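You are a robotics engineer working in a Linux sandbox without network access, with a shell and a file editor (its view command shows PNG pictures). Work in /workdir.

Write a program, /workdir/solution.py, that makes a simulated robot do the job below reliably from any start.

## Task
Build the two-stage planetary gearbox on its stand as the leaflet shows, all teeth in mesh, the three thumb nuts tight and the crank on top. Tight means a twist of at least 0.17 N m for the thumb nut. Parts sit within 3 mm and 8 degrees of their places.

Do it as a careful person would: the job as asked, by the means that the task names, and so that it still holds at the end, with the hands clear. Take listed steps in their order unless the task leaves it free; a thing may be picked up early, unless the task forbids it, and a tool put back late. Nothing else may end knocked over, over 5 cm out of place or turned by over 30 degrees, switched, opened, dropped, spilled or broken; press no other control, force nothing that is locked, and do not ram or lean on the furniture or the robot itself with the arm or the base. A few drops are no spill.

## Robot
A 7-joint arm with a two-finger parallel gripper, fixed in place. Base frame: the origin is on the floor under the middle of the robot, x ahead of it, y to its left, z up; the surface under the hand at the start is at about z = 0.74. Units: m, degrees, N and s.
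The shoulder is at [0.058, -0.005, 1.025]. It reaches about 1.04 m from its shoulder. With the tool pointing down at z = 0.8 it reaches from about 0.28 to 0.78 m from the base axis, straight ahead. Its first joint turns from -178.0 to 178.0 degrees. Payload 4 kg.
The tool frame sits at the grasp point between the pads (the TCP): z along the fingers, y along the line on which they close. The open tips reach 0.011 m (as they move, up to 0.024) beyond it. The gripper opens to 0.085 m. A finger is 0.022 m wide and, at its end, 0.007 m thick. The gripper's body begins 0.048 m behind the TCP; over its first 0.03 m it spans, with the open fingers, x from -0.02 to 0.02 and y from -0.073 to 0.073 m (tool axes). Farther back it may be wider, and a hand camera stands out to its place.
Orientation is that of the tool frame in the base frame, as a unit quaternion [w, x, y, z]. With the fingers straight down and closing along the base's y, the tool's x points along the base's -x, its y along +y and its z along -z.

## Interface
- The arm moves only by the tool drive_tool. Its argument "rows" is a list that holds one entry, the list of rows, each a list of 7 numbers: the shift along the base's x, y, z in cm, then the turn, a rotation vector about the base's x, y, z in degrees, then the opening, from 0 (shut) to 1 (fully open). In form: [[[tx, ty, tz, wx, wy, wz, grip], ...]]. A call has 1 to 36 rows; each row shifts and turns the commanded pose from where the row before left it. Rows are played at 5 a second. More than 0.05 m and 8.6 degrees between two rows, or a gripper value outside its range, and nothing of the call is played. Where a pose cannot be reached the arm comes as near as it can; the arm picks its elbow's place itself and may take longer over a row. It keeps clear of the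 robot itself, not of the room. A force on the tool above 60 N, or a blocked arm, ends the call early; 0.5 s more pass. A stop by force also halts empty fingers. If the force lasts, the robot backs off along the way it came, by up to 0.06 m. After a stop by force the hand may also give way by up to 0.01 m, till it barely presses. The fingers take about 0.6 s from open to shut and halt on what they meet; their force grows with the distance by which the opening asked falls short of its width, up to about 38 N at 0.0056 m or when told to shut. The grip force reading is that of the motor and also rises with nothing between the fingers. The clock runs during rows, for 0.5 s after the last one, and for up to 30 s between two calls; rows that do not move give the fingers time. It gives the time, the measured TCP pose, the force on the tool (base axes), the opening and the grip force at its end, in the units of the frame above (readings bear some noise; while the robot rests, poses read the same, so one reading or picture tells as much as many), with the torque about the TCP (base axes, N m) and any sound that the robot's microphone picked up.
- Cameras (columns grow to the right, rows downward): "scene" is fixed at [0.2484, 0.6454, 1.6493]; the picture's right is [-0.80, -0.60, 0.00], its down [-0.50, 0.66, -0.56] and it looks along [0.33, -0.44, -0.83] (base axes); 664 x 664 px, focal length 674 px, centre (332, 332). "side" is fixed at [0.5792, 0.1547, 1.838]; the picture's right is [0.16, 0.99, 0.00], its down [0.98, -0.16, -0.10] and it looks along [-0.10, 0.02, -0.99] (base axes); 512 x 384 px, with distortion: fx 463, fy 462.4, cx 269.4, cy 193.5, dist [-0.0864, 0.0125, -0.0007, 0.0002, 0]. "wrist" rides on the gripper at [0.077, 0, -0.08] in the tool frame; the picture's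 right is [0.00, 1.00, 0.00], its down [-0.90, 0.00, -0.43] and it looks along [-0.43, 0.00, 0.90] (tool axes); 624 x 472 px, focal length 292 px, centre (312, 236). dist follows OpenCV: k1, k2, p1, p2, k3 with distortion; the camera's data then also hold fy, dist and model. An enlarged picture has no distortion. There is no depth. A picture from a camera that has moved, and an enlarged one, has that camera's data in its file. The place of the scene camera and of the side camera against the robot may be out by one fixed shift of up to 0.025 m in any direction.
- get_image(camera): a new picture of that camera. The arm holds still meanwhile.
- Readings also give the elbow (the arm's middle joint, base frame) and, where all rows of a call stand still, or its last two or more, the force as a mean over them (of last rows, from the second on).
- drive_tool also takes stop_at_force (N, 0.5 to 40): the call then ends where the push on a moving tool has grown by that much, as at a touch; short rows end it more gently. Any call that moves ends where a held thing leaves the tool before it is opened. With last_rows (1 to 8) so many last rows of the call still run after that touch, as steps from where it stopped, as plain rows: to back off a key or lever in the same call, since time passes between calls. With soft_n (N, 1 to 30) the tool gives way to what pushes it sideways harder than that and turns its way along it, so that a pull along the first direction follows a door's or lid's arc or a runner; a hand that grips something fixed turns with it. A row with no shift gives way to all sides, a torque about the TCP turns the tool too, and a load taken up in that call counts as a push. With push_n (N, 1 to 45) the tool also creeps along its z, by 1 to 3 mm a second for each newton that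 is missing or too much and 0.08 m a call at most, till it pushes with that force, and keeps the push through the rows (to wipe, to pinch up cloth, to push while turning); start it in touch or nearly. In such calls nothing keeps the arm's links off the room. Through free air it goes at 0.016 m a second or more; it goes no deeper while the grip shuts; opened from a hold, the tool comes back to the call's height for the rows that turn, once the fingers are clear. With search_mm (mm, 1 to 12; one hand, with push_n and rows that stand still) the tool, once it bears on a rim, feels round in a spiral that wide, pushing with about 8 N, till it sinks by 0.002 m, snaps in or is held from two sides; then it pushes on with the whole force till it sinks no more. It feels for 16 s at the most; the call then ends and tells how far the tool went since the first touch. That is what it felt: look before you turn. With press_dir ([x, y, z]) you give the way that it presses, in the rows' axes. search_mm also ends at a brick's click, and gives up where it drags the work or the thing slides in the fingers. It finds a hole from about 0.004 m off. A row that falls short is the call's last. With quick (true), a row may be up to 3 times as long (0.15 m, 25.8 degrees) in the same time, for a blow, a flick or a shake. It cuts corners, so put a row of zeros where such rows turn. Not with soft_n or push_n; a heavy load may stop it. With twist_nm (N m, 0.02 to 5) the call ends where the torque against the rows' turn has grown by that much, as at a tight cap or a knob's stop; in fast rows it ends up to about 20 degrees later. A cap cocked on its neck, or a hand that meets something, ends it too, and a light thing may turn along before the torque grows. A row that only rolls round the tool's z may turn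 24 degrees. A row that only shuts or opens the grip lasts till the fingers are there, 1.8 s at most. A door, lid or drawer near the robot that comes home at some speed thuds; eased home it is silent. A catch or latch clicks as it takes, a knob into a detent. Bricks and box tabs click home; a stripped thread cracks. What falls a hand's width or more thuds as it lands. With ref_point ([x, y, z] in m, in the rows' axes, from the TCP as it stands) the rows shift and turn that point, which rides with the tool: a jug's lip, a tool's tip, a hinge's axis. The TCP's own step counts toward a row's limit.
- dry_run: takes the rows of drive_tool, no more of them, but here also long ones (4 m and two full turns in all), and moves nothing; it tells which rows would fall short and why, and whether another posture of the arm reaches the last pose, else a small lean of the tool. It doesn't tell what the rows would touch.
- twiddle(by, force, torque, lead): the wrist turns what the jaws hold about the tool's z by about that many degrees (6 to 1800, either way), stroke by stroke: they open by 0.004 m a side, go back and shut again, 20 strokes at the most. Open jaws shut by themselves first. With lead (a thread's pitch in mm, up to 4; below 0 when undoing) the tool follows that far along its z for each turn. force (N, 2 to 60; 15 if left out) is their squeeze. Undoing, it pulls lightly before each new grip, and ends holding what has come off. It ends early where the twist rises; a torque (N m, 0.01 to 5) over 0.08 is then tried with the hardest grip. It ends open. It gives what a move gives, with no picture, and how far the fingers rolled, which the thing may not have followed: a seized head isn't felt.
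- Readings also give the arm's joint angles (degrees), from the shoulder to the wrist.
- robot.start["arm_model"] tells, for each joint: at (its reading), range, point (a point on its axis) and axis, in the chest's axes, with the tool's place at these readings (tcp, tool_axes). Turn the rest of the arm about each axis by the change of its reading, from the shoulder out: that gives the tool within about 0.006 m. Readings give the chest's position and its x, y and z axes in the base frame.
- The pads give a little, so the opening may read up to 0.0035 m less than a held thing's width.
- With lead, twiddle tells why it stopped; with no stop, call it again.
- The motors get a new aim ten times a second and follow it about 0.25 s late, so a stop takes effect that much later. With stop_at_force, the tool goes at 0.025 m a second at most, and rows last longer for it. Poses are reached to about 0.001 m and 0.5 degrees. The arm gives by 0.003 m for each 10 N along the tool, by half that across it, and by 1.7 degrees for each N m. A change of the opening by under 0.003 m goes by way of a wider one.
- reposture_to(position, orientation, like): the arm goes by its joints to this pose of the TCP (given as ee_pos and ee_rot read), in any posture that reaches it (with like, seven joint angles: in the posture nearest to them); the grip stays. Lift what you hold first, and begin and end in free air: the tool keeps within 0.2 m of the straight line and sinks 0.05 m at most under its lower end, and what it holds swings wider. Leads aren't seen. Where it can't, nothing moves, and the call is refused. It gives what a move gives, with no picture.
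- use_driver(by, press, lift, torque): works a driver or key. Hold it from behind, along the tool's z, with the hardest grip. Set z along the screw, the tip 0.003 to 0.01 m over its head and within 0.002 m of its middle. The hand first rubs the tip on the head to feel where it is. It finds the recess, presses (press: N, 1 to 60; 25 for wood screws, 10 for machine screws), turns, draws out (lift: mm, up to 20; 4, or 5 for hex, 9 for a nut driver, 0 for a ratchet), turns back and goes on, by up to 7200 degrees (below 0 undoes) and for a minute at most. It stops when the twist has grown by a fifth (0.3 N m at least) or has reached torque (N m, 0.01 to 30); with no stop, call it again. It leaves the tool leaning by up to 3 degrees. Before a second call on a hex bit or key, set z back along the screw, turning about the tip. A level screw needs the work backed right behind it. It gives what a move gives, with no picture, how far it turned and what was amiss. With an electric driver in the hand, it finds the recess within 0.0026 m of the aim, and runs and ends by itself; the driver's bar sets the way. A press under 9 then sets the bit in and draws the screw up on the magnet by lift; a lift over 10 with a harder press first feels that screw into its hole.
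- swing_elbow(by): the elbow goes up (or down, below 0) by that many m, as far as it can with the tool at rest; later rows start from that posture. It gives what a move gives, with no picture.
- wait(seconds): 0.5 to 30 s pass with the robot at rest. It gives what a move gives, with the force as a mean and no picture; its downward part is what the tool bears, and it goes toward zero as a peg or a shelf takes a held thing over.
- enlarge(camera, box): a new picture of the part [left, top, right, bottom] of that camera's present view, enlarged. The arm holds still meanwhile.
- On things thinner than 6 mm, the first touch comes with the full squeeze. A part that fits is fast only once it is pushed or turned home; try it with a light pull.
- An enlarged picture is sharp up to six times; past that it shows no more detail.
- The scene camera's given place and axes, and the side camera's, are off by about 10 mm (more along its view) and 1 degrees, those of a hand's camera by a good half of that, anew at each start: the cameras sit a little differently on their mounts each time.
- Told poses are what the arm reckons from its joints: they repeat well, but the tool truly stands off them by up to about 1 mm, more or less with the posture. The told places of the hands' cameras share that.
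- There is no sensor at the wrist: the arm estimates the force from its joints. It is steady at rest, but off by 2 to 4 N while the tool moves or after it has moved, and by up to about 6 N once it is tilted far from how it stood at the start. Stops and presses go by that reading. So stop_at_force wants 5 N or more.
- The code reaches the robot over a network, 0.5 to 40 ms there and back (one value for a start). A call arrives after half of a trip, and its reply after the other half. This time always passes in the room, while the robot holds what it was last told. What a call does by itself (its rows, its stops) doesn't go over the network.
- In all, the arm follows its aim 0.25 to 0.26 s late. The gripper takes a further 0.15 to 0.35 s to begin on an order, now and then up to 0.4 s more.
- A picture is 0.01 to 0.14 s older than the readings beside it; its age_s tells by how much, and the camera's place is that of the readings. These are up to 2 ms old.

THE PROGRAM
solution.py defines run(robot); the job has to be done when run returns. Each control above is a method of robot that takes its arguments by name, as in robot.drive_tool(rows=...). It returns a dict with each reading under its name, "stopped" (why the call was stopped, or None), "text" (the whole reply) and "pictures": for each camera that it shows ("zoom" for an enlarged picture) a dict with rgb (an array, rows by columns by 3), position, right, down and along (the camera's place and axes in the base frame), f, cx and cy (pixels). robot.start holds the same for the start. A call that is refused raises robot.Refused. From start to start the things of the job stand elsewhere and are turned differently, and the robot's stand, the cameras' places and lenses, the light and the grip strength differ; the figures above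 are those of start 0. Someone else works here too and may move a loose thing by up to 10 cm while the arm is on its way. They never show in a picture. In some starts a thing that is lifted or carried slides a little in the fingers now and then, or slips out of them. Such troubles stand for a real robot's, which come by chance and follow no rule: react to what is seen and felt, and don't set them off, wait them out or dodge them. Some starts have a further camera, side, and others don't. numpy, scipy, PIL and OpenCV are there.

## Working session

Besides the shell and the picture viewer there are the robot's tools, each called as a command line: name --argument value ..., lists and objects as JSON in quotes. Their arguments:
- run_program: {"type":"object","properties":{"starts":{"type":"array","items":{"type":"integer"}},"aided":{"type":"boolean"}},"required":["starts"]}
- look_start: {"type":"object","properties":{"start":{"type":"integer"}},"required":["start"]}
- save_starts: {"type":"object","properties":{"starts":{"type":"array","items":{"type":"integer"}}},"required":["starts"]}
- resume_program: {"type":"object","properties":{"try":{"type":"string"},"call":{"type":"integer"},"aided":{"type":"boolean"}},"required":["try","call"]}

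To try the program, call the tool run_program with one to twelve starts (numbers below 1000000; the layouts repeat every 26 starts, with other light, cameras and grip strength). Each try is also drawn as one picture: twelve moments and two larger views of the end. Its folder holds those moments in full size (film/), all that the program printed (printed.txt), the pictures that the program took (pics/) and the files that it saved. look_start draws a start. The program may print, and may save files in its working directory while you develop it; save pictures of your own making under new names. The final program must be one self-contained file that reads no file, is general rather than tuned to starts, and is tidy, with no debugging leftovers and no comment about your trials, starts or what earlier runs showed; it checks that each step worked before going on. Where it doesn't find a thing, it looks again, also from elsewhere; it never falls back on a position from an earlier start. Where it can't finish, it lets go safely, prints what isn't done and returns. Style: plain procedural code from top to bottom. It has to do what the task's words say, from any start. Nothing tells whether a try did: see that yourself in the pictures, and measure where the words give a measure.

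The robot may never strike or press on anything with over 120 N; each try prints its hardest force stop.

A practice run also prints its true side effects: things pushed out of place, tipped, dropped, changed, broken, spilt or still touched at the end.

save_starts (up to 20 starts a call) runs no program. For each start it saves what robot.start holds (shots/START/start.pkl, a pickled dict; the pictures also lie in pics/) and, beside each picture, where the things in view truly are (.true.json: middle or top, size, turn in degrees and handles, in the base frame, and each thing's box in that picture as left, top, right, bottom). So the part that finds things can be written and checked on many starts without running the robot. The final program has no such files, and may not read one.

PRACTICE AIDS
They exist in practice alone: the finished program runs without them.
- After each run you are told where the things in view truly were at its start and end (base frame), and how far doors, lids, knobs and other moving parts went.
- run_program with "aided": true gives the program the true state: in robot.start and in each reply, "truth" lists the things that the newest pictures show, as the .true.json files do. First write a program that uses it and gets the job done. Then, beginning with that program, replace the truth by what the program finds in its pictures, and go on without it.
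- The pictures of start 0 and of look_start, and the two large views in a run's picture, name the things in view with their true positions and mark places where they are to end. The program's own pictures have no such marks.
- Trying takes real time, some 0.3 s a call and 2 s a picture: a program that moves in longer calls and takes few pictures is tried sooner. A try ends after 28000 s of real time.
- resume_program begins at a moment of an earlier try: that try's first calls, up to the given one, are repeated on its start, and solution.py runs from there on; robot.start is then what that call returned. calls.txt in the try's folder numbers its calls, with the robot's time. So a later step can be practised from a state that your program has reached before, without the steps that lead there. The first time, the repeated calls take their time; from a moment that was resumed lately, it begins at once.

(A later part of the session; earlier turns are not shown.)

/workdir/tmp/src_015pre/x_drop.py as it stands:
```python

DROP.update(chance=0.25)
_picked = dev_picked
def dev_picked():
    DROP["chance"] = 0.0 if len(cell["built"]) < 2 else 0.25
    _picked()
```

```bash
cd /workdir && cat src/f_handle.py src/dev.py src/x_drop.py src/x_tight.py
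```

```text
# ---------------------------------------------------------------- taking parts up

# For an upright part: the width between the pads, and the height of the finger tips over its underside.
GRIPS = {"planet": (15, 12.5), "sun": (14, 22.8), "spacer": (15, 6), "nut": (24.5, 5),
         "carrier": (14, 1.5), "ring": (14.6, 1.5), "crank": (26, 1.5)}
# For a tumbled part: x, z and width of the round places at which it may be pinched.
WAISTS = {"planet": ((0, 16, 15), (0, 5, 33.3)), "sun": ((0, 25.5, 14), (0, 16, 20), (0, 5, 33.3)),
          "spacer": ((0, 10, 15), (0, 15, 15)), "nut": ((0, 8.5, 24.5),),
          "crank": ((0, 4, 26), (36, 22, 13), (-26, 10, 22))}
# And radius, z and width of the places where it may be pinched by its flat faces, with their spacing in degrees.
FACES = {"planet": (13, 5, 10, 15), "sun": (14, 5, 10, 15), "spacer": (0, 10, 20, 360), "nut": (9.5, 8.5, 10, 15),
         "carrier": (20, 3.75, 7.5, 120), "ring": (52, 4.9, 9.8, 15), "crank": (21, 3.75, 7.5, 360)}
# How far the hand may lean, as a rotation vector in the frame of its heading.
LEAN_RANGE = np.array([[-25, -55, 0], [25, 36, 0]])
APPROACH = 60.0


def grip_places(kind):
    """Where the fingers close on a part that is to be fitted, as poses in its frame."""
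    if kind == "carrier":
        return [chain(pose(yaw=a), pose(24.5, yaw=turn)) for a in STUDS for turn in (0, 180)]
    if kind == "ring":
        return [chain(pose(yaw=a + b), pose(49.7, yaw=turn)) for a in STUDS for b in (-30, 30) for turn in (-90, 90)]
    return [pose(yaw=a) for a in range(0, 360, {"sun": 60, "crank": 180}.get(kind, 15))]


def hand_lean(R):
    return rot_z(-heading(R)) @ lean(R)


def may_lean(R):
    return tipped(R) < 60 and LEAN_RANGE[0, 1] - 0.5 < hand_lean(R)[1] < LEAN_RANGE[1, 1] + 0.5


def usual_grips(part):
    """Grips from above, as (effort, the hand's pose in the part's frame, width); a far part needs a tilted hand."""
    kind = part["kind"]
    gap, height = GRIPS[kind]
    for tilt in (0, 15, 25, 35, 45, 52):
        for place in grip_places(kind):
            for offset in (0, -5, 5) if kind in ("spacer", "nut") and tilt == 0 else (0,):
                corner = pose(offset - 11 * (1 - tilt / 45), 0, height, pitch=-tilt)
                yield tilt + 40 * (tilt > 0) + abs(offset), chain(place, corner, pose(11, 0, finger_tip(gap))), gap


def pinches(kind):
    """All places where a part may be pinched, as (pose with y across the part, width, how far askew)."""
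    radius, level, thickness, spacing = FACES[kind]
    faces = [(chain(pose(yaw=a), (np.array([radius, 0, level]), rotation([turn, 0, 0]))), thickness, 0)
             for a in range(0, 360, spacing) for turn in (-90, 90)]
    waists = [(chain(pose(x, 0, z, yaw), (np.zeros(3), rotation([skew, 0, 0]))), gap, skew)
              for x, z, gap in WAISTS.get(kind, ()) for yaw in range(0, 360, 15) for skew in (0, -20, 20, -40, 40)]
    return faces + (waists or [(shifted(place, 4 * UP), GRIPS[kind][0], 0) for place in grip_places(kind)])


def centred(kind, grip, gap):
    """A skew grip and its width, fitted to the edges that the pads meet; or None if these would slip."""
    points = apply(inverse(grip), models[kind]["cloud"]) + finger_tip(gap) * UP
    near = points[(np.abs(points[:, 0]) < 14) & (points[:, 2] > -3)]
    between = near[(np.abs(near[:, 0]) < 11) & (near[:, 2] > 0)]
    if len(between):
        low, high = between[between[:, 1].argmin()], between[between[:, 1].argmax()]
        span = high[1] - low[1]
        if span > max(8, 0.94 * np.linalg.norm(high - low), np.ptp(near[:, 1]) - 1.5):
            return chain(grip, pose(0, (low[1] + high[1]) / 2, finger_tip(span) - finger_tip(gap))), span
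    return None


def other_grips(part):
    """Grips from any side, easier the more nearly they let the hand stand the part up."""
    kind = part["kind"]
    for (pinch, size, skew), pitch in product(pinches(kind), np.arange(-180, 180, 9)):
        turn = chain(pinch, pose(pitch=pitch))
        for offset, depth in product((0, -7, 7), (0, 2, 5, 9)) if may_lean(part["pose"][1] @ turn[1]) else ():
            grip, gap = chain(turn, pose(offset, 0, finger_tip(size) - depth)), size
            if skew:
                grip, gap = centred(kind, grip, gap) or (None, 0)
            if grip and fits_between(kind, grip, gap):
                held = {"kind": kind, "pose": inverse(grip), "width": gap}
                left = dict(held, pose=chain(standing(held), held["pose"]))
                effort = tipped(left["pose"][1]) + 2 * body(left)[:, 2].min() + abs(offset) + abs(pitch) / 9
                yield effort + 2 * (9 - depth) + 30 * (depth < 2) + 70 * (skew != 0), grip, gap


def fits_between(kind, grip, gap):
    """Whether the rest of a part is clear of the fingers and the palm."""
    x, y, z = (apply(inverse(grip), models[kind]["cloud"]) + finger_tip(gap) * UP).T
    return not ((np.abs(x) < 12) & (z > -1) & ((z > 45) | (np.abs(np.abs(y) - gap / 2 - 10.7) < 10))).any()


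def standing(held):
    """The hand's pose that puts a held part down on the origin, as nearly upright as the hand can lean."""
    R = rotation(np.clip(-lean(held["pose"][1]), *LEAN_RANGE))
    points = body(held) @ R.T
    lowest = min(points[:, 2].min(), (pad_corners(held["width"]) @ R[2]).min() - 1.5)
    return -np.r_[points[:, :2].mean(axis=0), lowest], R


def backed_off(where, distance):
    return chain(where, pose(z=distance))


def lift_height(part):
    """How far to lift a part to have it clear of the pins."""
    points = body(part)
    over_pins = cell["stand"][0][2] + AXLE_TIP + 10 - points[:, 2].min()
    return max(APPROACH, over_pins * on_plate(points).any())


def easiest(part, grips):
    """The plan for the grip that is within reach and has the most room for the least effort; or None."""
    tree, options, best, rise = obstacles(part), [], None, lift_height(part)
    for effort, grip, gap in grips:
        goal = chain(part["pose"], grip)
        if may_lean(goal[1]):
            effort += abs(roll(goal) - present_roll()) / 30 + abs(roll(goal)) / 30 + abs(hand_lean(goal[1])[0])
            effort += 60 * sum(np.linalg.norm(goal[0] - p) + np.linalg.norm(turn_between(goal[1], R)) / 4 < 8
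                               for p, R in cell["blocked"])
            options.append((effort, grip, goal, gap))
    for effort, grip, goal, gap in sorted(options, key=lambda option: option[0]):
        if best and effort > best["cost"]:
            break
        if (any(p[2] < ground_level(p) + 0.8 for p in apply(goal, pad_corners(gap)))
                or clearance(tree, [goal], gap + 4) < -1
                or not all(usable(p) for p in (goal, backed_off(goal, APPROACH), shifted(goal, rise * UP)))):
            continue
        track = [backed_off(goal, d) for d in (0, 7, 15, 25, 40, APPROACH)] + [shifted(goal, d * UP) for d in (20, 50)]
        for spare, risk in ((10, 0), (6, 4), (4, 20)):
            room = clearance(tree, track, gap + spare)
            cost = effort + risk + 3 * max(0, 7 - room) + 10 * max(0, 3 - room) + 80 * max(0, 0.5 - room)
            if room > -1 and (not best or cost < best["cost"]):
                best = {"part": part, "grip": grip, "width": gap, "spare": spare, "cost": cost}
                best["room"] = room  # DEV
    return best


def plan_grip(part):
    return easiest(part, usual_grips(part)) or easiest(part, other_grips(part))


def miss(part):
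    """Notes that a part isn't where it was last known to be."""
    forget(part)
    cell["missing"] = part


def holding():
    """Whether the part is still between the fingers."""
    if arm["held"] and width() < 5:
        log("LOST", arm["held"]["kind"], width(), apply(inverse(cell["stand"]), in_hand()[0]["pose"][0]))  # DEV
        miss(in_hand()[0])
        arm["held"] = None
    return arm["held"] is not None


def close_up(part):
    """Corrects a loose part's pose by a close look; tells whether it is about where it was thought to be."""
    kind, before = part["kind"], part["pose"]
    view = look(body(part).mean(axis=0), 2 * models[kind]["span"] + 36)
    swing = 12 if tipped(before[1]) < 10 else 0
    score, seen = locate(view, kind, before, 8, swing, fixed_things(), (5, 5, 0.15, 0.05, 0.05, 10 if swing else 1))
    dev_fit("close", view, kind, seen, score, fixed_things())  # DEV
    log("   moved", seen[0] - before[0])  # DEV
    if score < 0.55:
        miss(part)
        return False
    part["pose"] = hexagon_checked([view], seen) if kind == "sun" and swing else seen
    return np.linalg.norm(seen[0] - before[0]) < 5 and np.linalg.norm(turn_between(part["pose"][1], before[1])) < 15


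def pick(plan):
    """Takes a close look at a part, lowers the open fingers around it, grips it and lifts it."""
    part, gap = plan["part"], plan["width"]
    arm["opening"] = (gap + plan["spare"]) / 85
    if travel(backed_off(chain(part["pose"], plan["grip"]), APPROACH)):
        cell["blocked"].append(chain(part["pose"], plan["grip"]))
        return
    if not close_up(part):
        return
    goal = chain(part["pose"], plan["grip"])
    x, _, z = apply(inverse(goal), body(part)).T
    stopped = move(backed_off(goal, z[np.abs(x) < 20].max() + finger_tip(gap) + 8), 15)
    if stopped or move(goal, 4, rest=0, stop_at_force=8):
        cell["blocked"].append(goal)
    else:
        log("   at grip", apply(inverse(goal), hand()[0]), turn_between(goal[1], hand()[1]))  # DEV
        where = chain(inverse(hand()), part["pose"])
        where[0][1] = inverse(plan["grip"])[0][1]
        set_fingers(0)
        log("   gripped", width(), arm["reading"]["contact_force"])  # DEV
        if max(5, gap - 12) < width() < gap + 3:
            forget(part)
            arm["held"] = {"kind": part["kind"], "pose": where, "width": gap}
            dev_picked()  # DEV
            slide(lift_height(part) * UP, 6 if on_plate(goal[0]) else 12)
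            return
        cell["blocked"].append(goal)
        set_fingers(gap + plan["spare"])
    move(backed_off(goal, APPROACH), 15)
    miss(part)


def take(kind):
    """Picks up the easiest part of a kind; one that has fallen on the stand or has tumbled comes first."""
    parts = [part for part in cell["loose"] if part["kind"] == kind]
    parts = [part for part in parts if on_plate(body(part)).any()] or parts
    plans = [plan for plan in map(plan_grip, parts) if plan]
    if plans:
        plan = min(plans, key=lambda option: (tipped(option["part"]["pose"][1]) < 5, option["cost"]))
        log("PICK", kind, apply(inverse(cell["stand"]), plan["part"]["pose"][0]), "tipped", round(tipped(plan["part"]["pose"][1])), "hand", hand_lean(plan["part"]["pose"][1] @ plan["grip"][1])[:2].round(), "width", plan["width"], "room", plan["room"], "cost", plan["cost"])  # DEV
        pick(plan)
    else:
        log("NO PLAN", kind, len(parts))  # DEV
        miss(parts[0] if parts else {"kind": kind, "pose": cell["stand"]})


def measure_held(view):
    """Finds how the part sits between the fingers now: as it was gripped, unless it shows to have slid."""
    kind, before = arm["held"]["kind"], arm["held"]["pose"]
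    views = [seen_from(hand(), view)]
    pads = 3 - finger_tip(width())
    swing = {"planet": 15, "nut": 13, "crank": 15}.get(kind, 0)
    turns = [spun(before, a) for a in spread(swing, 45 / models[kind]["span"])]
    near = rank_poses(views, kind, turns, shift_grid(0.4, 3, 1.6), 0.4)[0]
    tips = [chain(pose(z=pads, pitch=a), pose(z=-pads), (before[0], R)) for a in spread(24, 4) for R in (before[1], near[1])]
    far = rank_poses(views, kind, tips, shift_grid(0.8, 10, 1, 8), 0.8)[0]
    score, seen = max((refine(views, kind, guess, (5, 2, 5, 2, 5, 5), 1.2) for guess in (near, far)),
                      key=lambda fit: fit[0])
    log("   free", score, seen[0] - before[0], turn_between(before[1], seen[1]))  # DEV
    if abs(seen[0][2] - before[0][2]) < 1.5 and tipped(before[1].T @ seen[1]) < (5 if kind == "nut" else 2.5):
        score, seen = refine(views, kind, near, (1, 1, 0.15, 0.5, 0.5, 3), 0.8)
    dev_fit("held", views[0], kind, seen, score)  # DEV
    log("   in hand", seen[0] - before[0], turn_between(before[1], seen[1]))  # DEV
    if score > 0.5:
        arm["held"]["pose"] = seen


def sits_well():
    """Whether the held part is upright, at the right height and, if it is a nut, in the middle."""
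    kind, where = arm["held"]["kind"], arm["held"]["pose"]
    gap, height = GRIPS[kind]
    tips = apply(inverse(where), [0, 0, -finger_tip(gap)])
    return (tipped(where[1]) < 3 and -1.5 < tips[2] - height < 3 and -5 < width() - gap < 3
            and (kind != "nut" or np.hypot(*tips[:2]) < 2))


def best_goal(goals, rise, tree):
    """Of hand poses to come down to, the one that is easy to reach and has most room: (cost, room, index)."""
    options = []
    for index, goal in enumerate(goals):
        if usable(goal, 5) and usable(shifted(goal, rise * UP), 5):
            room = clearance(tree, [shifted(goal, d * UP) for d in np.arange(0, rise, 8)], arm["held"]["width"] + 6)
            effort = abs(roll(goal) - present_roll()) / 60 + abs(roll(goal)) / 60
            options.append((effort + 4 * max(0, 8 - room), room, index))
    return min(options, default=(np.inf, -np.inf, 0))


def let_go(spare, shift):
    """Opens the fingers by so much and draws them away."""
    set_fingers(max(arm["held"]["width"], width()) + spare)
    arm["held"] = None
    slide(shift)


def free_places(kind, near):
    """Points of the table, nearest first, where a part has room and the upright hand reaches it."""
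    tree, size = obstacles(), max(models[kind]["span"], models[kind]["height"])
    x, y = (g.ravel() for g in np.meshgrid(np.arange(-240, 80, 15.0), np.arange(-480, 480, 15.0)))
    points = apply(cell["stand"], np.c_[x, y, np.full(len(x), TABLE)])
    room = tree.query(points + 10 * UP)[0] - size
    ranked = [(np.linalg.norm(p - near) + 15 * max(0, 35 - r), *p) for p, r in zip(points, room)
              if r > 8 and not on_plate(p) and cv2.pointPolygonTest(cell["field"], (p[0], p[1]), True) > size / 2
              and in_reach(pose(*(p + (APPROACH + 50) * UP)), 45)]
    return np.array(sorted(ranked)).reshape(-1, 4)[:, 1:]


def set_aside():
    """Stands the held part on a free place of the table, or lays it there if the hand can't turn it so far."""
    kind, near = arm["held"]["kind"], hand()[0]
    for near in free_places(kind, near)[:1]:
        look_over(near)
    if not holding():
        return
    tree = obstacles()
    for point in free_places(kind, near)[:80]:
        frames = [pose(*point, yaw) for yaw in range(0, 360, 20)]
        _, room, index = best_goal([chain(frame, standing(arm["held"])) for frame in frames], APPROACH, tree)
        if room > 7:
            break
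    else:
        return
    log("ASIDE", apply(inverse(cell["stand"]), point), "hand", lean(standing(arm["held"])[1])[:2].round())  # DEV
    if travel(shifted(chain(frames[index], standing(arm["held"])), 30 * UP)) or not holding():
        return
    measure_held(look(body(in_hand()[0]).mean(axis=0), 2 * models[kind]["span"] + 30))
    goal = chain(frames[index], standing(arm["held"]))
    if holding() and not move(shifted(goal, 9 * UP), 12, rest=0):
        move(shifted(goal, -0.5 * UP), 2, rest=0, stop_at_force=6)
    if holding():
        part = in_hand()[0]
        if tipped(part["pose"][1]) < 5 and arm["held"]["width"] == GRIPS[kind][0]:
            cell["loose"].append({"kind": kind, "pose": pose(*part["pose"][0][:2], point[2], heading(part["pose"][1]))})
            let_go(6, APPROACH * UP)
        else:
            miss(part)
            let_go(22, APPROACH * unit(UP + goal[1][:, 2]))

import os, pickle, sys, time, traceback, base64
np.set_printoptions(precision=2, suppress=True, linewidth=220)
DEV = {"calls": 0, "views": 0, "log": None, "t0": time.time()}
def log(*a):
    if DEV["log"] is None: DEV["log"] = open("log.txt", "w")
    t = arm.get("reading", {}).get("time_s", 0)
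    print(f"[{DEV['calls']} {t}]", *[round(float(x), 2) if isinstance(x, (float, np.floating)) else x for x in a], file=DEV["log"], flush=True)
def dev_call(control, arguments, reply):
    DEV["calls"] += 1
    extra = [l for l in reply["text"].split("\n") if l.split(":")[0] not in ("time_s", "ee_pos", "ee_rot", "contact_force", "ft_torque", "width", "gripper_force", "joint angles", "elbow", "chest position", "chest axes", "joints allow a turn about the tool's z of") and not l.startswith("mean force")]
    if control not in ("enlarge", "get_image") and (reply["stopped"] or extra):
        log("   !", control, {k: v for k, v in arguments.items() if k != "rows"}, " | ".join(extra)[:400], reply.get("ee_pos"), reply.get("contact_force"), reply.get("width"))
    if "ee_pos" in reply:
        with open("trace.txt", "a") as f: print(DEV["calls"], control, reply["time_s"], reply["ee_pos"], reply["ee_rot"], reply["contact_force"], reply["ft_torque"], reply["width"], reply["joint angles"], file=f)
def dev_view(view, picture):
    DEV["views"] += 1; view["n"] = DEV["calls"]
    pickle.dump({"pic": {k: v for k, v in picture.items() if k != "rgb"}, "arm": {k: (v if k != "lens" else {"f": v["f"], "centre": v["centre"]}) for k, v in arm.items() if k not in ("robot", "reading")},
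                 "reading": {k: v for k, v in arm["reading"].items() if k != "pictures"}, "cell": cell}, open(f"v{DEV['calls']:04d}.pkl", "wb"))
def draw(view, items):
    im = np.ascontiguousarray(np.clip(view["rgb"], 0, 255).astype(np.uint8)[:, :, ::-1])
    for kind, where, others in items:
        pts, _ = visible_edges(view, models[kind], where, others)
        for u in project(view, apply(where, pts)): cv2.circle(im, tuple(int(v) for v in u * 16), 8, (0, 255, 0), -1, cv2.LINE_AA, 4)
    return im
def dev_examine(views, kind, point, seeds):
    pickle.dump({"views": [v["n"] for v in views], "kind": kind, "point": point, "seeds": list(seeds), "cell": cell}, open(f"ex{DEV['calls']:04d}.pkl", "wb"))
def dev_fit(tag, view, kind, where, score, others=(), quiet=False, silent=False):
    if quiet and score < 0.5: return
    im = draw(view, [(kind, where, others)])
    cv2.putText(im, f"{view.get('n')} {tag} {kind} {score:.2f}", (5, 18), 0, 0.6, (255, 0, 255), 2)
    DEV["fits"] = DEV.get("fits", 0) + 1
    cv2.imwrite(f"f{view.get('n', 0):04d}_{DEV['fits']}_{tag}_{kind}.jpg", im, [1, 85])
    if not silent: log("  fit", tag, kind, score, where[0], "yaw", heading(where[1]), "lean", lean(where[1])[:2])
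def dev_tight(part): pass
def dev_checkpoint(tag):
    pickle.dump({"arm": {k: v for k, v in arm.items() if k not in ("robot", "reading", "lens")}, "lens": {"f": arm["lens"]["f"], "centre": arm["lens"]["centre"]}, "cell": cell, "calls": DEV["calls"]}, open(f"ck{DEV['calls']:04d}.pkl", "wb"))
    log("CHECKPOINT", tag, "real", round(time.time() - DEV["t0"]), "cpu", round(time.process_time()))
def dev_restore(robot, blob):
    d = pickle.loads(base64.b64decode(blob))
    arm.update(d["arm"], robot=robot, reading=robot.start, lens=dict(d["lens"], rgb=np.zeros((472, 624, 3), np.float32)))
    cell.update(d["cell"]); DEV["calls"] = d["calls"]

DROP = {"chance": 0.0, "armed": None, "rng": None, "count": 0, "most": 99, "radius": 150, "share": 0.75}
def dev_picked():
    if DROP["rng"] is None: DROP["rng"] = np.random.default_rng(int(abs(cell["stand"][0][1]) * 1000) + DEV["calls"])
    r = DROP["rng"]
    DROP["armed"] = None
    if DROP["count"] < DROP["most"] and not on_plate(hand()[0]) and r.random() < DROP["chance"]:
        DROP["armed"] = ("radius", r.uniform(5, DROP["radius"])) if r.random() < DROP["share"] else ("rows", int(r.integers(3, 14)))
_call = call
def call(control, **arguments):
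    if DROP["armed"] and control == "drive_tool" and arm["held"]:
        rows = arguments["rows"][0]; p = in_hand()[0]["pose"][0].copy(); mode, value = DROP["armed"]
        for k, row in enumerate(rows):
            p += np.array(row[:3]) * 10
            if mode == "rows": value -= 1; DROP["armed"] = (mode, value)
            if (mode == "rows" and value <= 0) or (mode == "radius" and np.linalg.norm((p - cell["stand"][0])[:2]) < value):
                DROP["armed"] = None; DROP["count"] += 1
                wide = (arm["held"]["width"] + 5) / 85
                log("INJECT", arm["held"]["kind"], mode, apply(inverse(cell["stand"]), p))
                _call(control, rows=[rows[:k + 1] + [[0] * 6 + [wide]] * 4 + [[0] * 7] * 4])
                return dict(arm["reading"], stopped="dev drop")
        arm_rows = rows
    return _call(control, **arguments)
_run = run
def run(robot):
    try: _run(robot)
    except Exception:
        log(traceback.format_exc()); print(traceback.format_exc()[-500:])
def dev_resume():
    global start_arm, prepare, leaflet_steps
    steps = leaflet_steps
    start_arm = lambda robot: dev_restore(robot, RESUME)
    prepare = lambda: True
    leaflet_steps = lambda: steps()[len(cell["built"]):]

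DROP.update(radius=85, share=0.9)
_picked = dev_picked
def dev_picked():
    DROP["chance"] = 0.0 if len(cell["built"]) < 2 or DROP.get("step") == len(cell["built"]) else 0.45
    _picked()
    if DROP["armed"]: DROP["step"] = len(cell["built"])

def dev_tight(part):
    def tz(): return call("wait", seconds=0.5)["ft_torque"][2]
    def yaw():
        look_at_seat(part); return round(heading(part["pose"][1]), 1)
    set_fingers(40); log("EXP open", tz(), "yaw", yaw())
    # free run for the bias
    out = []
    for k in range(4):
        move(turned(arm["aim"], -3), rest=0, swing=3); out.append(tz())
    log("EXP free", out)
    set_fingers(0); out = []
    for k in range(12):
        move(turned(arm["aim"], -3), rest=0, swing=3); out.append(tz())
    log("EXP shut", out, arm["reading"]["gripper_force"])
    set_fingers(40); log("EXP open", tz(), "yaw", yaw())
    for limit in (0.17, 0.22, 0.27):
        move(turned(arm["aim"], 30)); move(turned(arm["aim"], -3)); set_fingers(0); a = heading(hand()[1])
        stopped = move(turned(arm["aim"], -30), rest=0, swing=2, twist_nm=limit)
        log("EXP limit", limit, bool(stopped), wrap(heading(hand()[1]) - a))
        set_fingers(40)
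    log("EXP open", tz(), "yaw", yaw())
_install = install
def install(step):
    return len(cell["built"]) < 17 and _install(step)
```

```bash
cd /workdir && cat src/b_vision.py
```

```text
# ---------------------------------------------------------------- fitting shapes to pictures

def make_view(picture):
    """A picture with its camera's pose as told, and colours weighted to play shadows down."""
    axes = np.array([picture["right"], picture["down"], picture["along"]], float).T
    smooth = cv2.GaussianBlur(np.float32(picture["rgb"]), (0, 0), 0.8)
    grey = smooth.mean(axis=2, keepdims=True)
    return {"pose": (np.array(picture["position"]) * 1000, Rotation.from_matrix(axes).as_matrix()),
            "f": picture["f"], "centre": np.array([picture["cx"], picture["cy"]]) - 0.5,
            "rgb": smooth, "image": grey * 0.6 + (smooth - grey) * 1.5}


def seen_from(frame, view):
    return dict(view, pose=chain(inverse(frame), view["pose"]))


def project(view, points):
    q = (points - view["pose"][0]) @ view["pose"][1]
    return q[..., :2] / np.maximum(q[..., 2:], 1e-3) * view["f"] + view["centre"]


def back_project(view, pixels, z):
    """Where the rays through the pixels meet the level z."""
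    flat = (np.asarray(pixels, float) - view["centre"]) / view["f"]
    rays = np.concatenate([flat, np.ones_like(flat[..., :1])], axis=-1) @ view["pose"][1].T
    return view["pose"][0] + rays * (z - view["pose"][0][2]) / np.minimum(rays[..., 2:], -1e-3)


def pixels_per_mm(view, point):
    return view["f"] / np.linalg.norm(point - view["pose"][0])


def in_picture(view, pixels):
    return ((pixels > 3) & (pixels < np.array(view["rgb"].shape[1::-1]) - 4)).all(axis=-1)


def within(model, points, depth):
    """Which points, given in the model's frame, lie at least so deep inside it."""
    cells = np.round((points[..., :2] + model["span"]) / model["grid"]).astype(int)
    cols, rows = np.moveaxis(np.clip(cells, 0, len(model["top"]) - 1), -1, 0)
    return (model["top"][rows, cols] > points[..., 2] + depth) & (model["bottom"][rows, cols] < points[..., 2] - depth)


def hidden_by(model, points, eye):
    """Which points the model hides from the eye; both are given in the model's frame."""
    rays = eye - points + 1e-9
    bounds = (model["box"][:, None] - points) / rays
    first, last = np.maximum(bounds.min(axis=0).max(axis=1), 0), bounds.max(axis=0).min(axis=1)
    hidden = first < last
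    shares = first[hidden, None] + np.linspace(0, 1, 60) ** 1.5 * (last - first)[hidden, None]
    hidden[hidden] = within(model, points[hidden, None] + rays[hidden, None] * shares[..., None], 0.02).any(axis=1)
    return hidden


def hidden_by_fingers(view, points):
    """Which points, in the view's frame, lie behind the fingers."""
    if "fingers" not in view:
        return np.zeros(len(points), bool)
    pixels = np.round(project(view, points)).astype(int)
    size = np.array(view["fingers"].shape[::-1]) - 1
    cols, rows = np.clip(pixels, 0, size).T
    depth = (points - view["pose"][0]) @ view["pose"][1][:, 2]
    return depth > view["fingers"][rows, cols]


def in_sight(view, points, others=()):
    """Which points the picture shows, with neither the fingers nor the other things in front."""
    shown = in_picture(view, project(view, points)) & ~hidden_by_fingers(view, points)
    for other in others:
        back = inverse(other["pose"])
        shown &= ~hidden_by(models[other["kind"]], apply(back, points + UP), apply(back, view["pose"][0]))
    return shown


def visible_edges(view, model, where, others=(), most=900):
    """Edge points and their directions, in the model's frame, that the view should show."""
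    eye = apply(inverse(where), view["pose"][0])
    sight = eye - model["points"]
    below = (model["below"] * sight).sum(axis=1) > 0
    above = (model["above"] * sight).sum(axis=1) > 0
    index = np.flatnonzero((below != above) | (model["crease"] & above))
    index = index[np.linspace(0, len(index) - 1, min(len(index), 2 * most)).astype(int)]
    normals = model["below"][index] + model["above"][index]
    beside = model["points"][index] + 2.2 * model["grid"] * unit(normals * [1, 1, 0])
    shown = ~hidden_by(model, beside - 0.1 * np.sign(normals) * UP, eye)
    index = index[shown][in_sight(view, apply(where, beside[shown]), others)]
    return model["points"][index], model["along"][index]


def edge_pixels(view, where, points, along):
    """Pixels of the edge points, and the edges' normals in the picture."""
    pixels = project(view, apply(where, points))
    run = unit(project(view, apply(where, points + 0.2 * along)) - pixels)
    return pixels, np.c_[run[:, 1], -run[:, 0]]


def sample(image, pixels):
    at = np.float32(pixels)
    return cv2.remap(image, at[..., 0], at[..., 1], cv2.INTER_LINEAR, borderMode=cv2.BORDER_REPLICATE)


def find_edges(view, pixels, normals, reach):
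    """How far along each normal the picture has an edge, and a weight for its strength."""
    steps = np.arange(-np.ceil(reach) - 2, np.ceil(reach) + 2.1, 0.5)
    line = pixels[:, None] + steps[:, None] * normals[:, None]
    sideways = np.c_[-normals[:, 1], normals[:, 0]][:, None]
    profile = sum(sample(view["image"], line + s * sideways) for s in (-1.2, 0, 1.2)) / 3
    slope = np.linalg.norm(profile[:, 2:] - profile[:, :-2], axis=2)
    before, at, after = slope[:, :-2], slope[:, 1:-1], slope[:, 2:]
    steps = steps[2:-2]
    merit = np.sqrt(at) * ((at > before) & (at >= after)) * np.exp(-(steps / reach) ** 2)
    best = np.arange(len(pixels)), merit.argmax(axis=1)
    bend = np.minimum(before[best] - 2 * at[best] + after[best], -1e-6)
    offsets = steps[best[1]] + 0.25 * (before[best] - after[best]) / bend
    weights = np.clip((at[best] - 1.5) / 5, 0, 1) * (np.abs(offsets) < reach) * (merit[best] > 0)
    return np.where(weights > 0, offsets, 0), weights


def edge_field(view, blur):
    """The direction of the picture's edges as a doubled angle, whatever their contrast."""
    gx = cv2.Sobel(view["image"], cv2.CV_32F, 1, 0) / 8
    gy = cv2.Sobel(view["image"], cv2.CV_32F, 0, 1) / 8
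    xx, yy, xy = (gx * gx).sum(axis=2), (gy * gy).sum(axis=2), (gx * gy).sum(axis=2)
    field = np.dstack([xx - yy, 2 * xy]) / (xx + yy + 12)[..., None]
    return cv2.GaussianBlur(field, (0, 0), blur)


def agreement(field, pixels, normals):
    """How well the picture's edges run along the given ones: about 0 by chance, at most 1."""
    doubled = np.c_[normals[:, 0] ** 2 - normals[:, 1] ** 2, 2 * normals[:, 0] * normals[:, 1]]
    return (sample(field, pixels.reshape(-1, len(normals), 2)) * doubled).sum(axis=2).mean(axis=1)


def spread(radius, step):
    return np.arange(-round(radius / step), round(radius / step) + 1) * step


def shift_grid(step, x=0.0, y=0.0, z=0.0):
    return np.stack(np.meshgrid(spread(x, step), spread(y, step), spread(z, step)), axis=-1).reshape(-1, 3)


def rank_poses(views, kind, guesses, shifts, step, others=(), most=250):
    """Each guessed pose with the shift that suits the pictures' edges best, the best pose first."""
    fields = [edge_field(view, max(0.8, 0.5 * step * pixels_per_mm(view, guesses[0][0]))) for view in views]
    ranked = []
    for where in guesses:
        scores = np.zeros(len(shifts))
        for view, field in zip(views, fields):
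            points, along = visible_edges(view, models[kind], where, others, most)
            if len(points) > most / 10:
                normals = edge_pixels(view, where, points, along)[1]
                scores += agreement(field, project(view, apply(where, points) + shifts[:, None]), normals)
        ranked.append((scores.max(), shifted(where, shifts[scores.argmax()] * scores.any())))
    return [where for _, where in sorted(ranked, key=lambda entry: -entry[0])]


def match_edges(view, kind, where, reach, others=()):
    points, along = visible_edges(view, models[kind], where, others)
    if len(points) < 25:
        return None
    pixels, normals = edge_pixels(view, where, points, along)
    offsets, weights = find_edges(view, pixels, normals, reach)
    return {"points": points, "pixels": pixels + offsets[:, None] * normals, "normals": normals,
            "weights": weights, "close": (np.abs(offsets) < 1.2) * np.minimum(1, 2 * weights)}


def edge_errors(view, where, match):
    return ((project(view, apply(where, match["points"])) - match["pixels"]) * match["normals"]).sum(axis=1)


def robust_fit(errors, weights, start, slack, scale, rounds=4):
    """Minimises errors(x), in pixels, ignoring outliers and keeping x within about slack of zero."""
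    x = np.array(start, float)
    prior = 1 / np.array(slack, float) ** 2
    for _ in range(rounds):
        now = errors(x)
        slopes = np.array([errors(x + 1e-3 * e) - now for e in np.eye(len(x))]).T / 1e-3
        w = weights / (1 + (now / scale) ** 2)
        x -= np.linalg.solve((slopes.T * w) @ slopes + np.diag(prior), (slopes.T * w) @ now + prior * x)
    return x


def refine(views, kind, guess, slack, reach=1.0, others=()):
    """Fits a pose to pictures; gives the share of its edges that show in them, and the pose."""
    def matched(reaches):
        found = [match_edges(view, kind, nudged(guess, change), r, others) for view, r in zip(views, reaches)]
        return [(view, match) for view, match in zip(views, found) if match]

    def errors(x):
        return np.concatenate([edge_errors(view, nudged(guess, x), match) for view, match in pairs])

    change = np.zeros(6)
    scales = np.array([pixels_per_mm(view, guess[0]) for view in views])
    for share, least in ((1, 2.5), (0.6, 2), (0.35, 1.8), (0.2, 1.5)):
        reaches = np.maximum(share * reach * scales, least)
        pairs = matched(reaches)
        if not pairs:
            return 0.0, guess
        weights = np.concatenate([match["weights"] for _, match in pairs])
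        change = robust_fit(errors, weights * 150 / len(weights), change, slack, max(0.4, reaches.mean() / 4))
    close = [match["close"] for _, match in matched([2.0] * len(views))]
    return (float(np.concatenate(close).mean()) if close else 0.0), nudged(guess, change)


SYMMETRY = {"planet": 30, "sun": 60, "spacer": 360, "nut": 360 / 14, "carrier": 120,
            "ring": 120, "crank": 360, "stand": 360, "leaflet": 360}


def locate(view, kind, guess, radius, swing, others=(), slack=(5, 5, 1, 0.2, 0.2, 10), rise=0.0):
    """Finds a thing that stands within radius, rise and swing (a turn about z) of the guess."""
    size = models[kind]["span"]
    step = max(radius / 8, 0.6, 1.2 / pixels_per_mm(view, guess[0]))
    swing = 0 if kind == "spacer" else min(swing, SYMMETRY[kind] / 2)
    while True:
        turn = np.degrees(1.5 * step / size)
        guesses = [turned(guess, a) for a in spread(swing, turn)]
        guess = rank_poses([view], kind, guesses, shift_grid(step, radius, radius, rise), step, others)[0]
        if step < max(0.9, 1.5 / pixels_per_mm(view, guess[0])):
            return refine([view], kind, guess, slack, 1.5 * step, others)
        radius, rise, swing, step = 1.5 * step, min(rise, 2 * step), min(swing, 1.2 * turn), step / 2.2


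def hexagon_checked(views, where):
    """A sun's teeth look the same every 30 degrees; its hexagon tells which turn is the true one."""
    def shown(view, option):
        points, along = visible_edges(view, models["sun"], option)
        top = points[:, 2] > 22
        pixels, normals = edge_pixels(view, option, points[top], along[top])
        return agreement(edge_field(view, 0.8), pixels, normals)[0] if top.sum() > 9 else 0

    return max([where, spun(where, 30)], key=lambda option: sum(shown(view, option) for view in views))
```

```bash
cd /workdir && ls runs | tail -20; grep -E "EXP|twiddle|last stroke|SEATED nut" runs/017_start87/log.txt | cut -c1-420
```

```text
014_start59
014_start61
014_start62
014_start63
015_start54
015_start55
015_start61
016_start78
016_start79
016_start80
016_start81
016_start82
016_start83
016_start84
016_start85
016_start86
016_start87
016_start88
016_start90
017_start87
[412 755.2]    ! twiddle {'by': 1800.0, 'lead': 1.0, 'torque': 0.3, 'force': 20} fingers rolled: 900.0 | strokes: 6 [0.683, 0.0193, 0.8447] [-1.3, 1.0, 1.7] 0.04
[413 817.7] SEATED nut 0.88 [0.09 0.35 4.43] lean 0.07
[415 821.1]    ! twiddle {'by': 1235.6716952240731, 'lead': 1.0, 'torque': 0.3, 'force': 20} fingers rolled: 790.0 | strokes: 5 [0.683, 0.0194, 0.8425] [-0.6, 0.5, -0.9] 0.04
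[416 881.2] SEATED nut 0.91 [0.15 0.23 2.15] lean 0.12
[418 884.5]    ! twiddle {'by': 415.2907471607705, 'lead': 1.0, 'torque': 0.3, 'force': 20} fingers rolled: 415.0 | strokes: 3 [0.683, 0.0194, 0.8403] [-0.4, -0.9, 1.0] 0.04
[419 917.3] SEATED nut 0.9 [0.2  0.25 0.84] lean 0.11
[421 920.4]    ! twiddle {'by': 410.8713777520852, 'lead': 1.0, 'torque': 0.3, 'force': 20} fingers rolled: 411.0 | strokes: 3 [0.6833, 0.0196, 0.8401] [-2.0, 0.4, 2.0] 0.04
[422 956.9] SEATED nut 0.92 [0.14 0.16 0.76] lean 0.23
[425 965.2]    last stroke [0.05, -0.09, -0.04] None 24.0
[428 967.8] SEATED nut 0.91 [0.13 0.24 0.61] lean 0.16
[428 967.8] EXP open -0.13 yaw -9.4
[436 976.1] EXP free [-0.03, 0.0, -0.06, 0.16]
[464 1027.2] EXP shut [0.07, 0.03, 0.05, 0.01, -0.09, 0.03, -0.11, -0.08, 0.01, 0.08, 0.07, 0.11] 22.3
[467 1029.7] SEATED nut 0.89 [0.03 0.07 1.89] lean 0.18
[467 1029.7] EXP open 0.01 yaw -0.7
[473 1057.2] EXP limit 0.17 True 109.57
[478 1066.6] EXP limit 0.22 False -29.6
[483 1076.5] EXP limit 0.27 False -30.19
[486 1079.0] SEATED nut 0.88 [ 0.09 -0.22  2.06] lean 0.29
[486 1079.0] EXP open 0.03 yaw -8.0
[502 1102.8]    ! twiddle {'by': 1800.0, 'lead': 1.0, 'torque': 0.3, 'force': 20} fingers rolled: 850.0 | strokes: 6 [0.5807, 0.0784, 0.8434] [-1.7, -1.0, 1.2] 0.04
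[503 1164.3] SEATED nut 0.85 [-0.3   0.2   4.59] lean 0.07
[505 1168.3]    ! twiddle {'by': 1293.7758412300172, 'lead': 1.0, 'torque': 0.3, 'force': 20} fingers rolled: 810.0 | strokes: 6 [0.581, 0.0779, 0.8421] [-0.2, -0.3, 1.9] 0.04
[506 1229.0] SEATED nut 0.84 [-0.47  0.17  2.53] lean 0.04
[508 1232.8]    ! twiddle {'by': 549.8525932951407, 'lead': 1.0, 'torque': 0.3, 'force': 20} fingers rolled: 550.0 | strokes: 5 [0.5808, 0.0781, 0.8388] [-0.2, -0.8, 0.4] 0.04
[509 1279.2] SEATED nut 0.85 [-0.03  0.3   0.75] lean 0.21
[511 1281.0]    ! twiddle {'by': 378.66792114198506, 'lead': 1.0, 'torque': 0.3, 'force': 20} fingers rolled: 379.0 | strokes: 6 [0.5805, 0.0777, 0.8398] [-0.5, -0.3, 0.3] 0.04
[512 1328.0] SEATED nut 0.86 [0.09 0.04 0.76] lean 0.1
[515 1335.6]    last stroke [0.06, -0.05, 0.15] None 24.8
[518 1338.2] SEATED nut 0.86 [-0.04 -0.02  0.66] lean 0.11
[518 1338.2] EXP open 0.03 yaw 44.6
[526 1346.0] EXP free [0.04, 0.07, 0.02, -0.06]
[551 1371.1] EXP shut [-0.03, -0.01, 0.03, 0.1, 0.11, 0.15, 0.14, 0.15, 0.1, 0.02, -0.15, -0.17] 22.7
[554 1373.8] SEATED nut 0.88 [-0.3   0.29  0.37] lean 0.19
[554 1373.8] EXP open -0.01 yaw 43.0
[558 1380.0] EXP limit 0.17 True -2.75
[563 1386.8] EXP limit 0.22 True -0.47
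[568 1396.8] EXP limit 0.27 False -29.41
[571 1399.4] SEATED nut 0.86 [-0.2  -0.07  0.49] lean 0.08
[571 1399.4] EXP open 0.08 yaw 42.2
```

```bash
cd /workdir && for r in runs/016_*; do echo "== $r"; grep -E "twiddle" $r/log.txt | sed -E "s/'lead': 1.0, //; s/\[[-0-9. ,]+\] \[[-0-9. ,]+\] [0-9.]+$//" | cut -c1-260 | grep -vE "1800.0|'by': 1[0-9]{3}" ; done | head -120
```

```text
== runs/016_start78
[468 978.0]    ! twiddle {'by': 289.5944345757316, 'torque': 0.3} fingers rolled: 290.0 | strokes: 3 
[471 1009.6]    ! twiddle {'by': 250.0, 'torque': 0.3} fingers rolled: 212.0 | strokes: 4 | stopped: the twist at the wrist rose to the torque asked for 
[515 1240.2]    ! twiddle {'by': 315.77558285712075, 'torque': 0.3} fingers rolled: 316.0 | strokes: 4 
[518 1273.3]    ! twiddle {'by': 250.0, 'torque': 0.3} fingers rolled: 32.0 | strokes: 2 | stopped: the twist at the wrist rose to the torque asked for 
[543 1442.1]    ! twiddle {'by': 452.84063761243306, 'torque': 0.3} fingers rolled: 453.0 | strokes: 4 
[546 1480.1]    ! twiddle {'by': 250.0, 'torque': 0.3} fingers rolled: 137.0 | strokes: 4 | stopped: the twist at the wrist rose to the torque asked for 
== runs/016_start79
[625 1431.9]    ! twiddle {'by': 256.8208769703351, 'torque': 0.3} fingers rolled: 257.0 | strokes: 2 
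[628 1455.3]    ! twiddle {'by': 250.0, 'torque': 0.3} fingers rolled: 250.0 | strokes: 2 
[631 1479.8]    ! twiddle {'by': 250.0, 'torque': 0.3} fingers rolled: 77.0 | strokes: 3 | stopped: the twist at the wrist rose to the torque asked for 
[656 1666.0]    ! twiddle {'by': 512.8763249766716, 'torque': 0.3} fingers rolled: 513.0 | strokes: 5 
[659 1713.1]    ! twiddle {'by': 250.0, 'torque': 0.3} fingers rolled: 250.0 | strokes: 5 
[662 1750.5]    ! twiddle {'by': 250.0, 'torque': 0.3} fingers rolled: 250.0 | strokes: 3 
[665 1784.5]    ! twiddle {'by': 250.0, 'torque': 0.3} fingers rolled: 250.0 | strokes: 5 
[668 1824.1]    ! twiddle {'by': 250.0, 'torque': 0.3} fingers rolled: 250.0 | strokes: 3 
[671 1851.8]    ! twiddle {'by': 250.0, 'torque': 0.3} fingers rolled: 250.0 | strokes: 6 
[674 1896.6]    ! twiddle {'by': 250.0, 'torque': 0.3} fingers rolled: 250.0 | strokes: 5 
[677 1932.5]    ! twiddle {'by': 250.0, 'torque': 0.3} fingers rolled: 250.0 | strokes: 3 
[680 1959.5]    ! twiddle {'by': 250.0, 'torque': 0.3} fingers rolled: 250.0 | strokes: 5 
[683 1995.3]    ! twiddle {'by': 250.0, 'torque': 0.3} fingers rolled: 250.0 | strokes: 5 
[700 2072.2]    ! twiddle {'by': 250.0, 'torque': 0.3} fingers rolled: 250.0 | strokes: 3 
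[703 2095.1]    ! twiddle {'by': 250.0, 'torque': 0.3} fingers rolled: 250.0 | strokes: 5 
[706 2137.8]    ! twiddle {'by': 250.0, 'torque': 0.3} fingers rolled: 114.0 | strokes: 4 | stopped: the twist at the wrist rose to the torque asked for 
[732 2336.2]    ! twiddle {'by': 290.87005316425166, 'torque': 0.3} fingers rolled: 291.0 | strokes: 4 
[735 2368.8]    ! twiddle {'by': 250.0, 'torque': 0.3} fingers rolled: 160.0 | strokes: 4 | stopped: the twist at the wrist rose to the torque asked for 
== runs/016_start80
[481 1041.9]    ! twiddle {'by': 426.2753841886097, 'torque': 0.3} fingers rolled: 426.0 | strokes: 4 
[484 1086.1]    ! twiddle {'by': 250.0, 'torque': 0.3} fingers rolled: 95.0 | strokes: 3 | stopped: the twist at the wrist rose to the torque asked for 
[511 1258.0]    ! twiddle {'by': 516.2532896607972, 'torque': 0.3} fingers rolled: 516.0 | strokes: 4 
[514 1304.1]    ! twiddle {'by': 250.0, 'torque': 0.3} fingers rolled: 47.0 | strokes: 2 | stopped: the twist at the wrist rose to the torque asked for 
[540 1480.8]    ! twiddle {'by': 338.62564977638885, 'torque': 0.3} fingers rolled: 339.0 | strokes: 4 
[543 1514.0]    ! twiddle {'by': 250.0, 'torque': 0.3} fingers rolled: 72.0 | strokes: 3 | stopped: the twist at the wrist rose to the torque asked for 
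== runs/016_start81
== runs/016_start82
[381 790.4]    ! twiddle {'by': 251.70055366318869, 'torque': 0.3} fingers rolled: 252.0 | strokes: 2 
[384 813.9]    ! twiddle {'by': 250.0, 'torque': 0.3} fingers rolled: 214.0 | strokes: 3 | stopped: the twist at the wrist rose to the torque asked for 
[411 1005.1]    ! twiddle {'by': 502.28838844048187, 'torque': 0.3} fingers rolled: 502.0 | strokes: 5 
[414 1051.5]    ! twiddle {'by': 250.0, 'torque': 0.3} fingers rolled: 27.0 | strokes: 2 | stopped: the twist at the wrist rose to the torque asked for 
[441 1229.0]    ! twiddle {'by': 363.77235087084773, 'torque': 0.3} fingers rolled: 364.0 | strokes: 4 
[444 1262.9]    ! twiddle {'by': 250.0, 'torque': 0.3} fingers rolled: 71.0 | strokes: 4 | stopped: the twist at the wrist rose to the torque asked for 
== runs/016_start83
[577 1268.8]    ! twiddle {'by': 324.2813106021258, 'torque': 0.3} fingers rolled: 324.0 | strokes: 3 
[580 1301.4]    ! twiddle {'by': 250.0, 'torque': 0.3} fingers rolled: 250.0 | strokes: 3 
[583 1326.2]    ! twiddle {'by': 250.0, 'torque': 0.3} fingers rolled: 250.0 | strokes: 2 
[586 1354.5]    ! twiddle {'by': 250.0, 'torque': 0.3} fingers rolled: 250.0 | strokes: 2 
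[589 1383.1]    ! twiddle {'by': 250.0, 'torque': 0.3} fingers rolled: 250.0 | strokes: 2 
[592 1409.8]    ! twiddle {'by': 250.0, 'torque': 0.3} fingers rolled: 250.0 | strokes: 2 
[595 1436.1]    ! twiddle {'by': 250.0, 'torque': 0.3} fingers rolled: 250.0 | strokes: 2 
[598 1462.8]    ! twiddle {'by': 250.0, 'torque': 0.3} fingers rolled: 250.0 | strokes: 2 
[601 1489.1]    ! twiddle {'by': 250.0, 'torque': 0.3} fingers rolled: 250.0 | strokes: 2 
[604 1514.9]    ! twiddle {'by': 250.0, 'torque': 0.3} fingers rolled: 250.0 | strokes: 2 
[620 1575.5]    ! twiddle {'by': 250.0, 'torque': 0.3} fingers rolled: 250.0 | strokes: 7 
[623 1632.2]    ! twiddle {'by': 250.0, 'torque': 0.3} fingers rolled: 250.0 | strokes: 2 
[626 1659.9]    ! twiddle {'by': 250.0, 'torque': 0.3} fingers rolled: 250.0 | strokes: 2 
[629 1687.5]    ! twiddle {'by': 250.0, 'torque': 0.3} fingers rolled: 250.0 | strokes: 2 
[632 1715.1]    ! twiddle {'by': 250.0, 'torque': 0.3} fingers rolled: 250.0 | strokes: 2 
[635 1742.4]    ! twiddle {'by': 250.0, 'torque': 0.3} fingers rolled: 250.0 | strokes: 2 
[638 1770.6]    ! twiddle {'by': 250.0, 'torque': 0.3} fingers rolled: 250.0 | strokes: 4 
[641 1804.4]    ! twiddle {'by': 250.0, 'torque': 0.3} fingers rolled: 250.0 | strokes: 3 
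[644 1837.2]    ! twiddle {'by': 250.0, 'torque': 0.3} fingers rolled: 250.0 | strokes: 3 
[647 1872.6]    ! twiddle {'by': 250.0, 'torque': 0.3} fingers rolled: 250.0 | strokes: 3 
[650 1906.7]    ! twiddle {'by': 250.0, 'torque': 0.3} fingers rolled: 250.0 | strokes: 3 
[653 1940.5]    ! twiddle {'by': 250.0, 'torque': 0.3} fingers rolled: 250.0 | strokes: 3 
[669 2007.4]    ! twiddle {'by': 250.0, 'torque': 0.3} fingers rolled: 128.0 | strokes: 4 | stopped: the twist at the wrist rose to the torque asked for 
[767 2307.0]    ! twiddle {'by': 975.5026032508957, 'torque': 0.3} fingers rolled: 820.0 | strokes: 6 
[770 2372.3]    ! twiddle {'by': 375.7537274817314, 'torque': 0.3} fingers rolled: 376.0 | strokes: 4 
[773 2407.7]    ! twiddle {'by': 250.0, 'torque': 0.3} fingers rolled: 250.0 | strokes: 3 
[776 2433.6]    ! twiddle {'by': 250.0, 'torque': 0.3} fingers rolled: 250.0 | strokes: 3 
[779 2460.1]    ! twiddle {'by': 250.0, 'torque': 0.3} fingers rolled: 250.0 | strokes: 3 
[782 2487.9]    ! twiddle {'by': 250.0, 'torque': 0.3} fingers rolled: 250.0 | strokes: 3 
[785 2514.7]    ! twiddle {'by': 250.0, 'torque': 0.3} fingers rolled: 250.0 | strokes: 4 
[788 2549.9]    ! twiddle {'by': 250.0, 'torque': 0.3} fingers rolled: 250.0 | strokes: 3 
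[791 2576.6]    ! twiddle {'by': 250.0, 'torque': 0.3} fingers rolled: 250.0 | strokes: 4 
[794 2609.5]    ! twiddle {'by': 250.0, 'torque': 0.3} fingers rolled: 250.0 | strokes: 4 
[797 2646.0]    ! twiddle {'by': 250.0, 'torque': 0.3} fingers rolled: 250.0 | strokes: 3 
[813 2708.1]    ! twiddle {'by': 250.0, 'torque': 0.3} fingers rolled: 250.0 | strokes: 5 
[816 2743.2]    ! twiddle {'by': 250.0, 'torque': 0.3} fingers rolled: 250.0 | strokes: 5 
[819 2779.9]    ! twiddle {'by': 250.0, 'torque': 0.3} fingers rolled: 250.0 | strokes: 3 
[822 2806.0]    ! twiddle {'by': 250.0, 'torque': 0.3} fingers rolled: 250.0 | strokes: 5 
[825 2839.8]    ! twiddle {'by': 250.0, 'torque': 0.3} fingers rolled: 250.0 | strokes: 3 
[828 2866.4]    ! twiddle {'by': 250.0, 'torque': 0.3} fingers rolled: 250.0 | strokes: 3 
[831 2892.7]    ! twiddle {'by': 250.0, 'torque': 0.3} fingers rolled: 250.0 | strokes: 5 
[834 2925.8]    ! twiddle {'by': 250.0, 'torque': 0.3} fingers rolled: 250.0 | strokes: 3 
[837 2952.2]    ! twiddle {'by': 250.0, 'torque': 0.3} fingers rolled: 250.0 | strokes: 3 
[840 2977.5]    ! twiddle {'by': 250.0, 'torque': 0.3} fingers rolled: 250.0 | strokes: 3 
[843 3012.3]    ! twiddle {'by': 250.0, 'torque': 0.3} fingers rolled: 250.0 | strokes: 5 
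[846 3047.7]    ! twiddle {'by': 250.0, 'torque': 0.3} fingers rolled: 98.0 | strokes: 4 | stopped: the twist at the wrist rose to the torque asked for 
[862 3116.9]    ! twiddle {'by': 250.0, 'torque': 0.3} fingers rolled: 250.0 | strokes: 5 
[865 3150.4]    ! twiddle {'by': 250.0, 'torque': 0.3} fingers rolled: 105.0 | strokes: 4 | stopped: the twist at the wrist rose to the torque asked for 
[903 3361.4]    ! twiddle {'by': 250.0, 'torque': 0.3} fingers rolled: 250.0 | strokes: 3 
[906 3385.1]    ! twiddle {'by': 250.0, 'torque': 0.3} fingers rolled: 250.0 | strokes: 5 
[909 3421.6]    ! twiddle {'by': 250.0, 'torque': 0.3} fingers rolled: 250.0 | strokes: 3 
[912 3447.4]    ! twiddle {'by': 250.0, 'torque': 0.3} fingers rolled: 250.0 | strokes: 3 
[915 3474.9]    ! twiddle {'by': 250.0, 'torque': 0.3} fingers rolled: 250.0 | strokes: 5 
[918 3510.9]    ! twiddle {'by': 250.0, 'torque': 0.3} fingers rolled: 142.0 | strokes: 4 | stopped: the twist at the wrist rose to the torque asked for 
== runs/016_start84
[518 1149.2]    ! twiddle {'by': 309.0958885066748, 'torque': 0.3} fingers rolled: 309.0 | strokes: 3 
[521 1181.8]    ! twiddle {'by': 250.0, 'torque': 0.3} fingers rolled: 165.0 | strokes: 4 | stopped: the twist at the wrist rose to the torque asked for 
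[563 1402.1]    ! twiddle {'by': 286.6290881045488, 'torque': 0.3} fingers rolled: 287.0 | strokes: 4 
[566 1434.1]    ! twiddle {'by': 250.0, 'torque': 0.3} fingers rolled: 69.0 | strokes: 3 | stopped: the twist at the wrist rose to the torque asked for 
[592 1611.5]    ! twiddle {'by': 387.020697227711, 'torque': 0.3} fingers rolled: 352.0 | strokes: 5 | stopped: the twist at the wrist rose to the torque asked for 
== runs/016_start85
== runs/016_start86
== runs/016_start87
[418 884.1]    ! twiddle {'by': 359.8608751464217, 'torque': 0.3} fingers rolled: 360.0 | strokes: 3 
[421 917.2]    ! twiddle {'by': 250.0, 'torque': 0.3} fingers rolled: 250.0 | strokes: 2 
[424 941.4]    ! twiddle {'by': 250.0, 'torque': 0.3} fingers rolled: 250.0 | strokes: 4 
[427 977.0]    ! twiddle {'by': 250.0, 'torque': 0.3} fingers rolled: 250.0 | strokes: 2 
[430 1004.3]    ! twiddle {'by': 250.0, 'torque': 0.3} fingers rolled: 250.0 | strokes: 2 
[433 1030.2]    ! twiddle {'by': 250.0, 'torque': 0.3} fingers rolled: 250.0 | strokes: 2 
[436 1057.0]    ! twiddle {'by': 250.0, 'torque': 0.3} fingers rolled: 250.0 | strokes: 4 
[439 1090.2]    ! twiddle {'by': 250.0, 'torque': 0.3} fingers rolled: 250.0 | strokes: 2 
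[442 1115.1]    ! twiddle {'by': 250.0, 'torque': 0.3} fingers rolled: 250.0 | strokes: 4 
[445 1149.0]    ! twiddle {'by': 250.0, 'torque': 0.3} fingers rolled: 250.0 | strokes: 2 
[461 1212.5]    ! twiddle {'by': 250.0, 'torque': 0.3} fingers rolled: 250.0 | strokes: 2 
[464 1227.0]    ! twiddle {'by': 250.0, 'torque': 0.3} fingers rolled: 250.0 | strokes: 2 
[467 1255.3]    ! twiddle {'by': 250.0, 'torque': 0.3} fingers rolled: 250.0 | strokes: 2 
[470 1282.9]    ! twiddle {'by': 250.0, 'torque': 0.3} fingers rolled: 250.0 | strokes: 2 
[473 1310.2]    ! twiddle {'by': 250.0, 'torque': 0.3} fingers rolled: 250.0 | strokes: 2 
```

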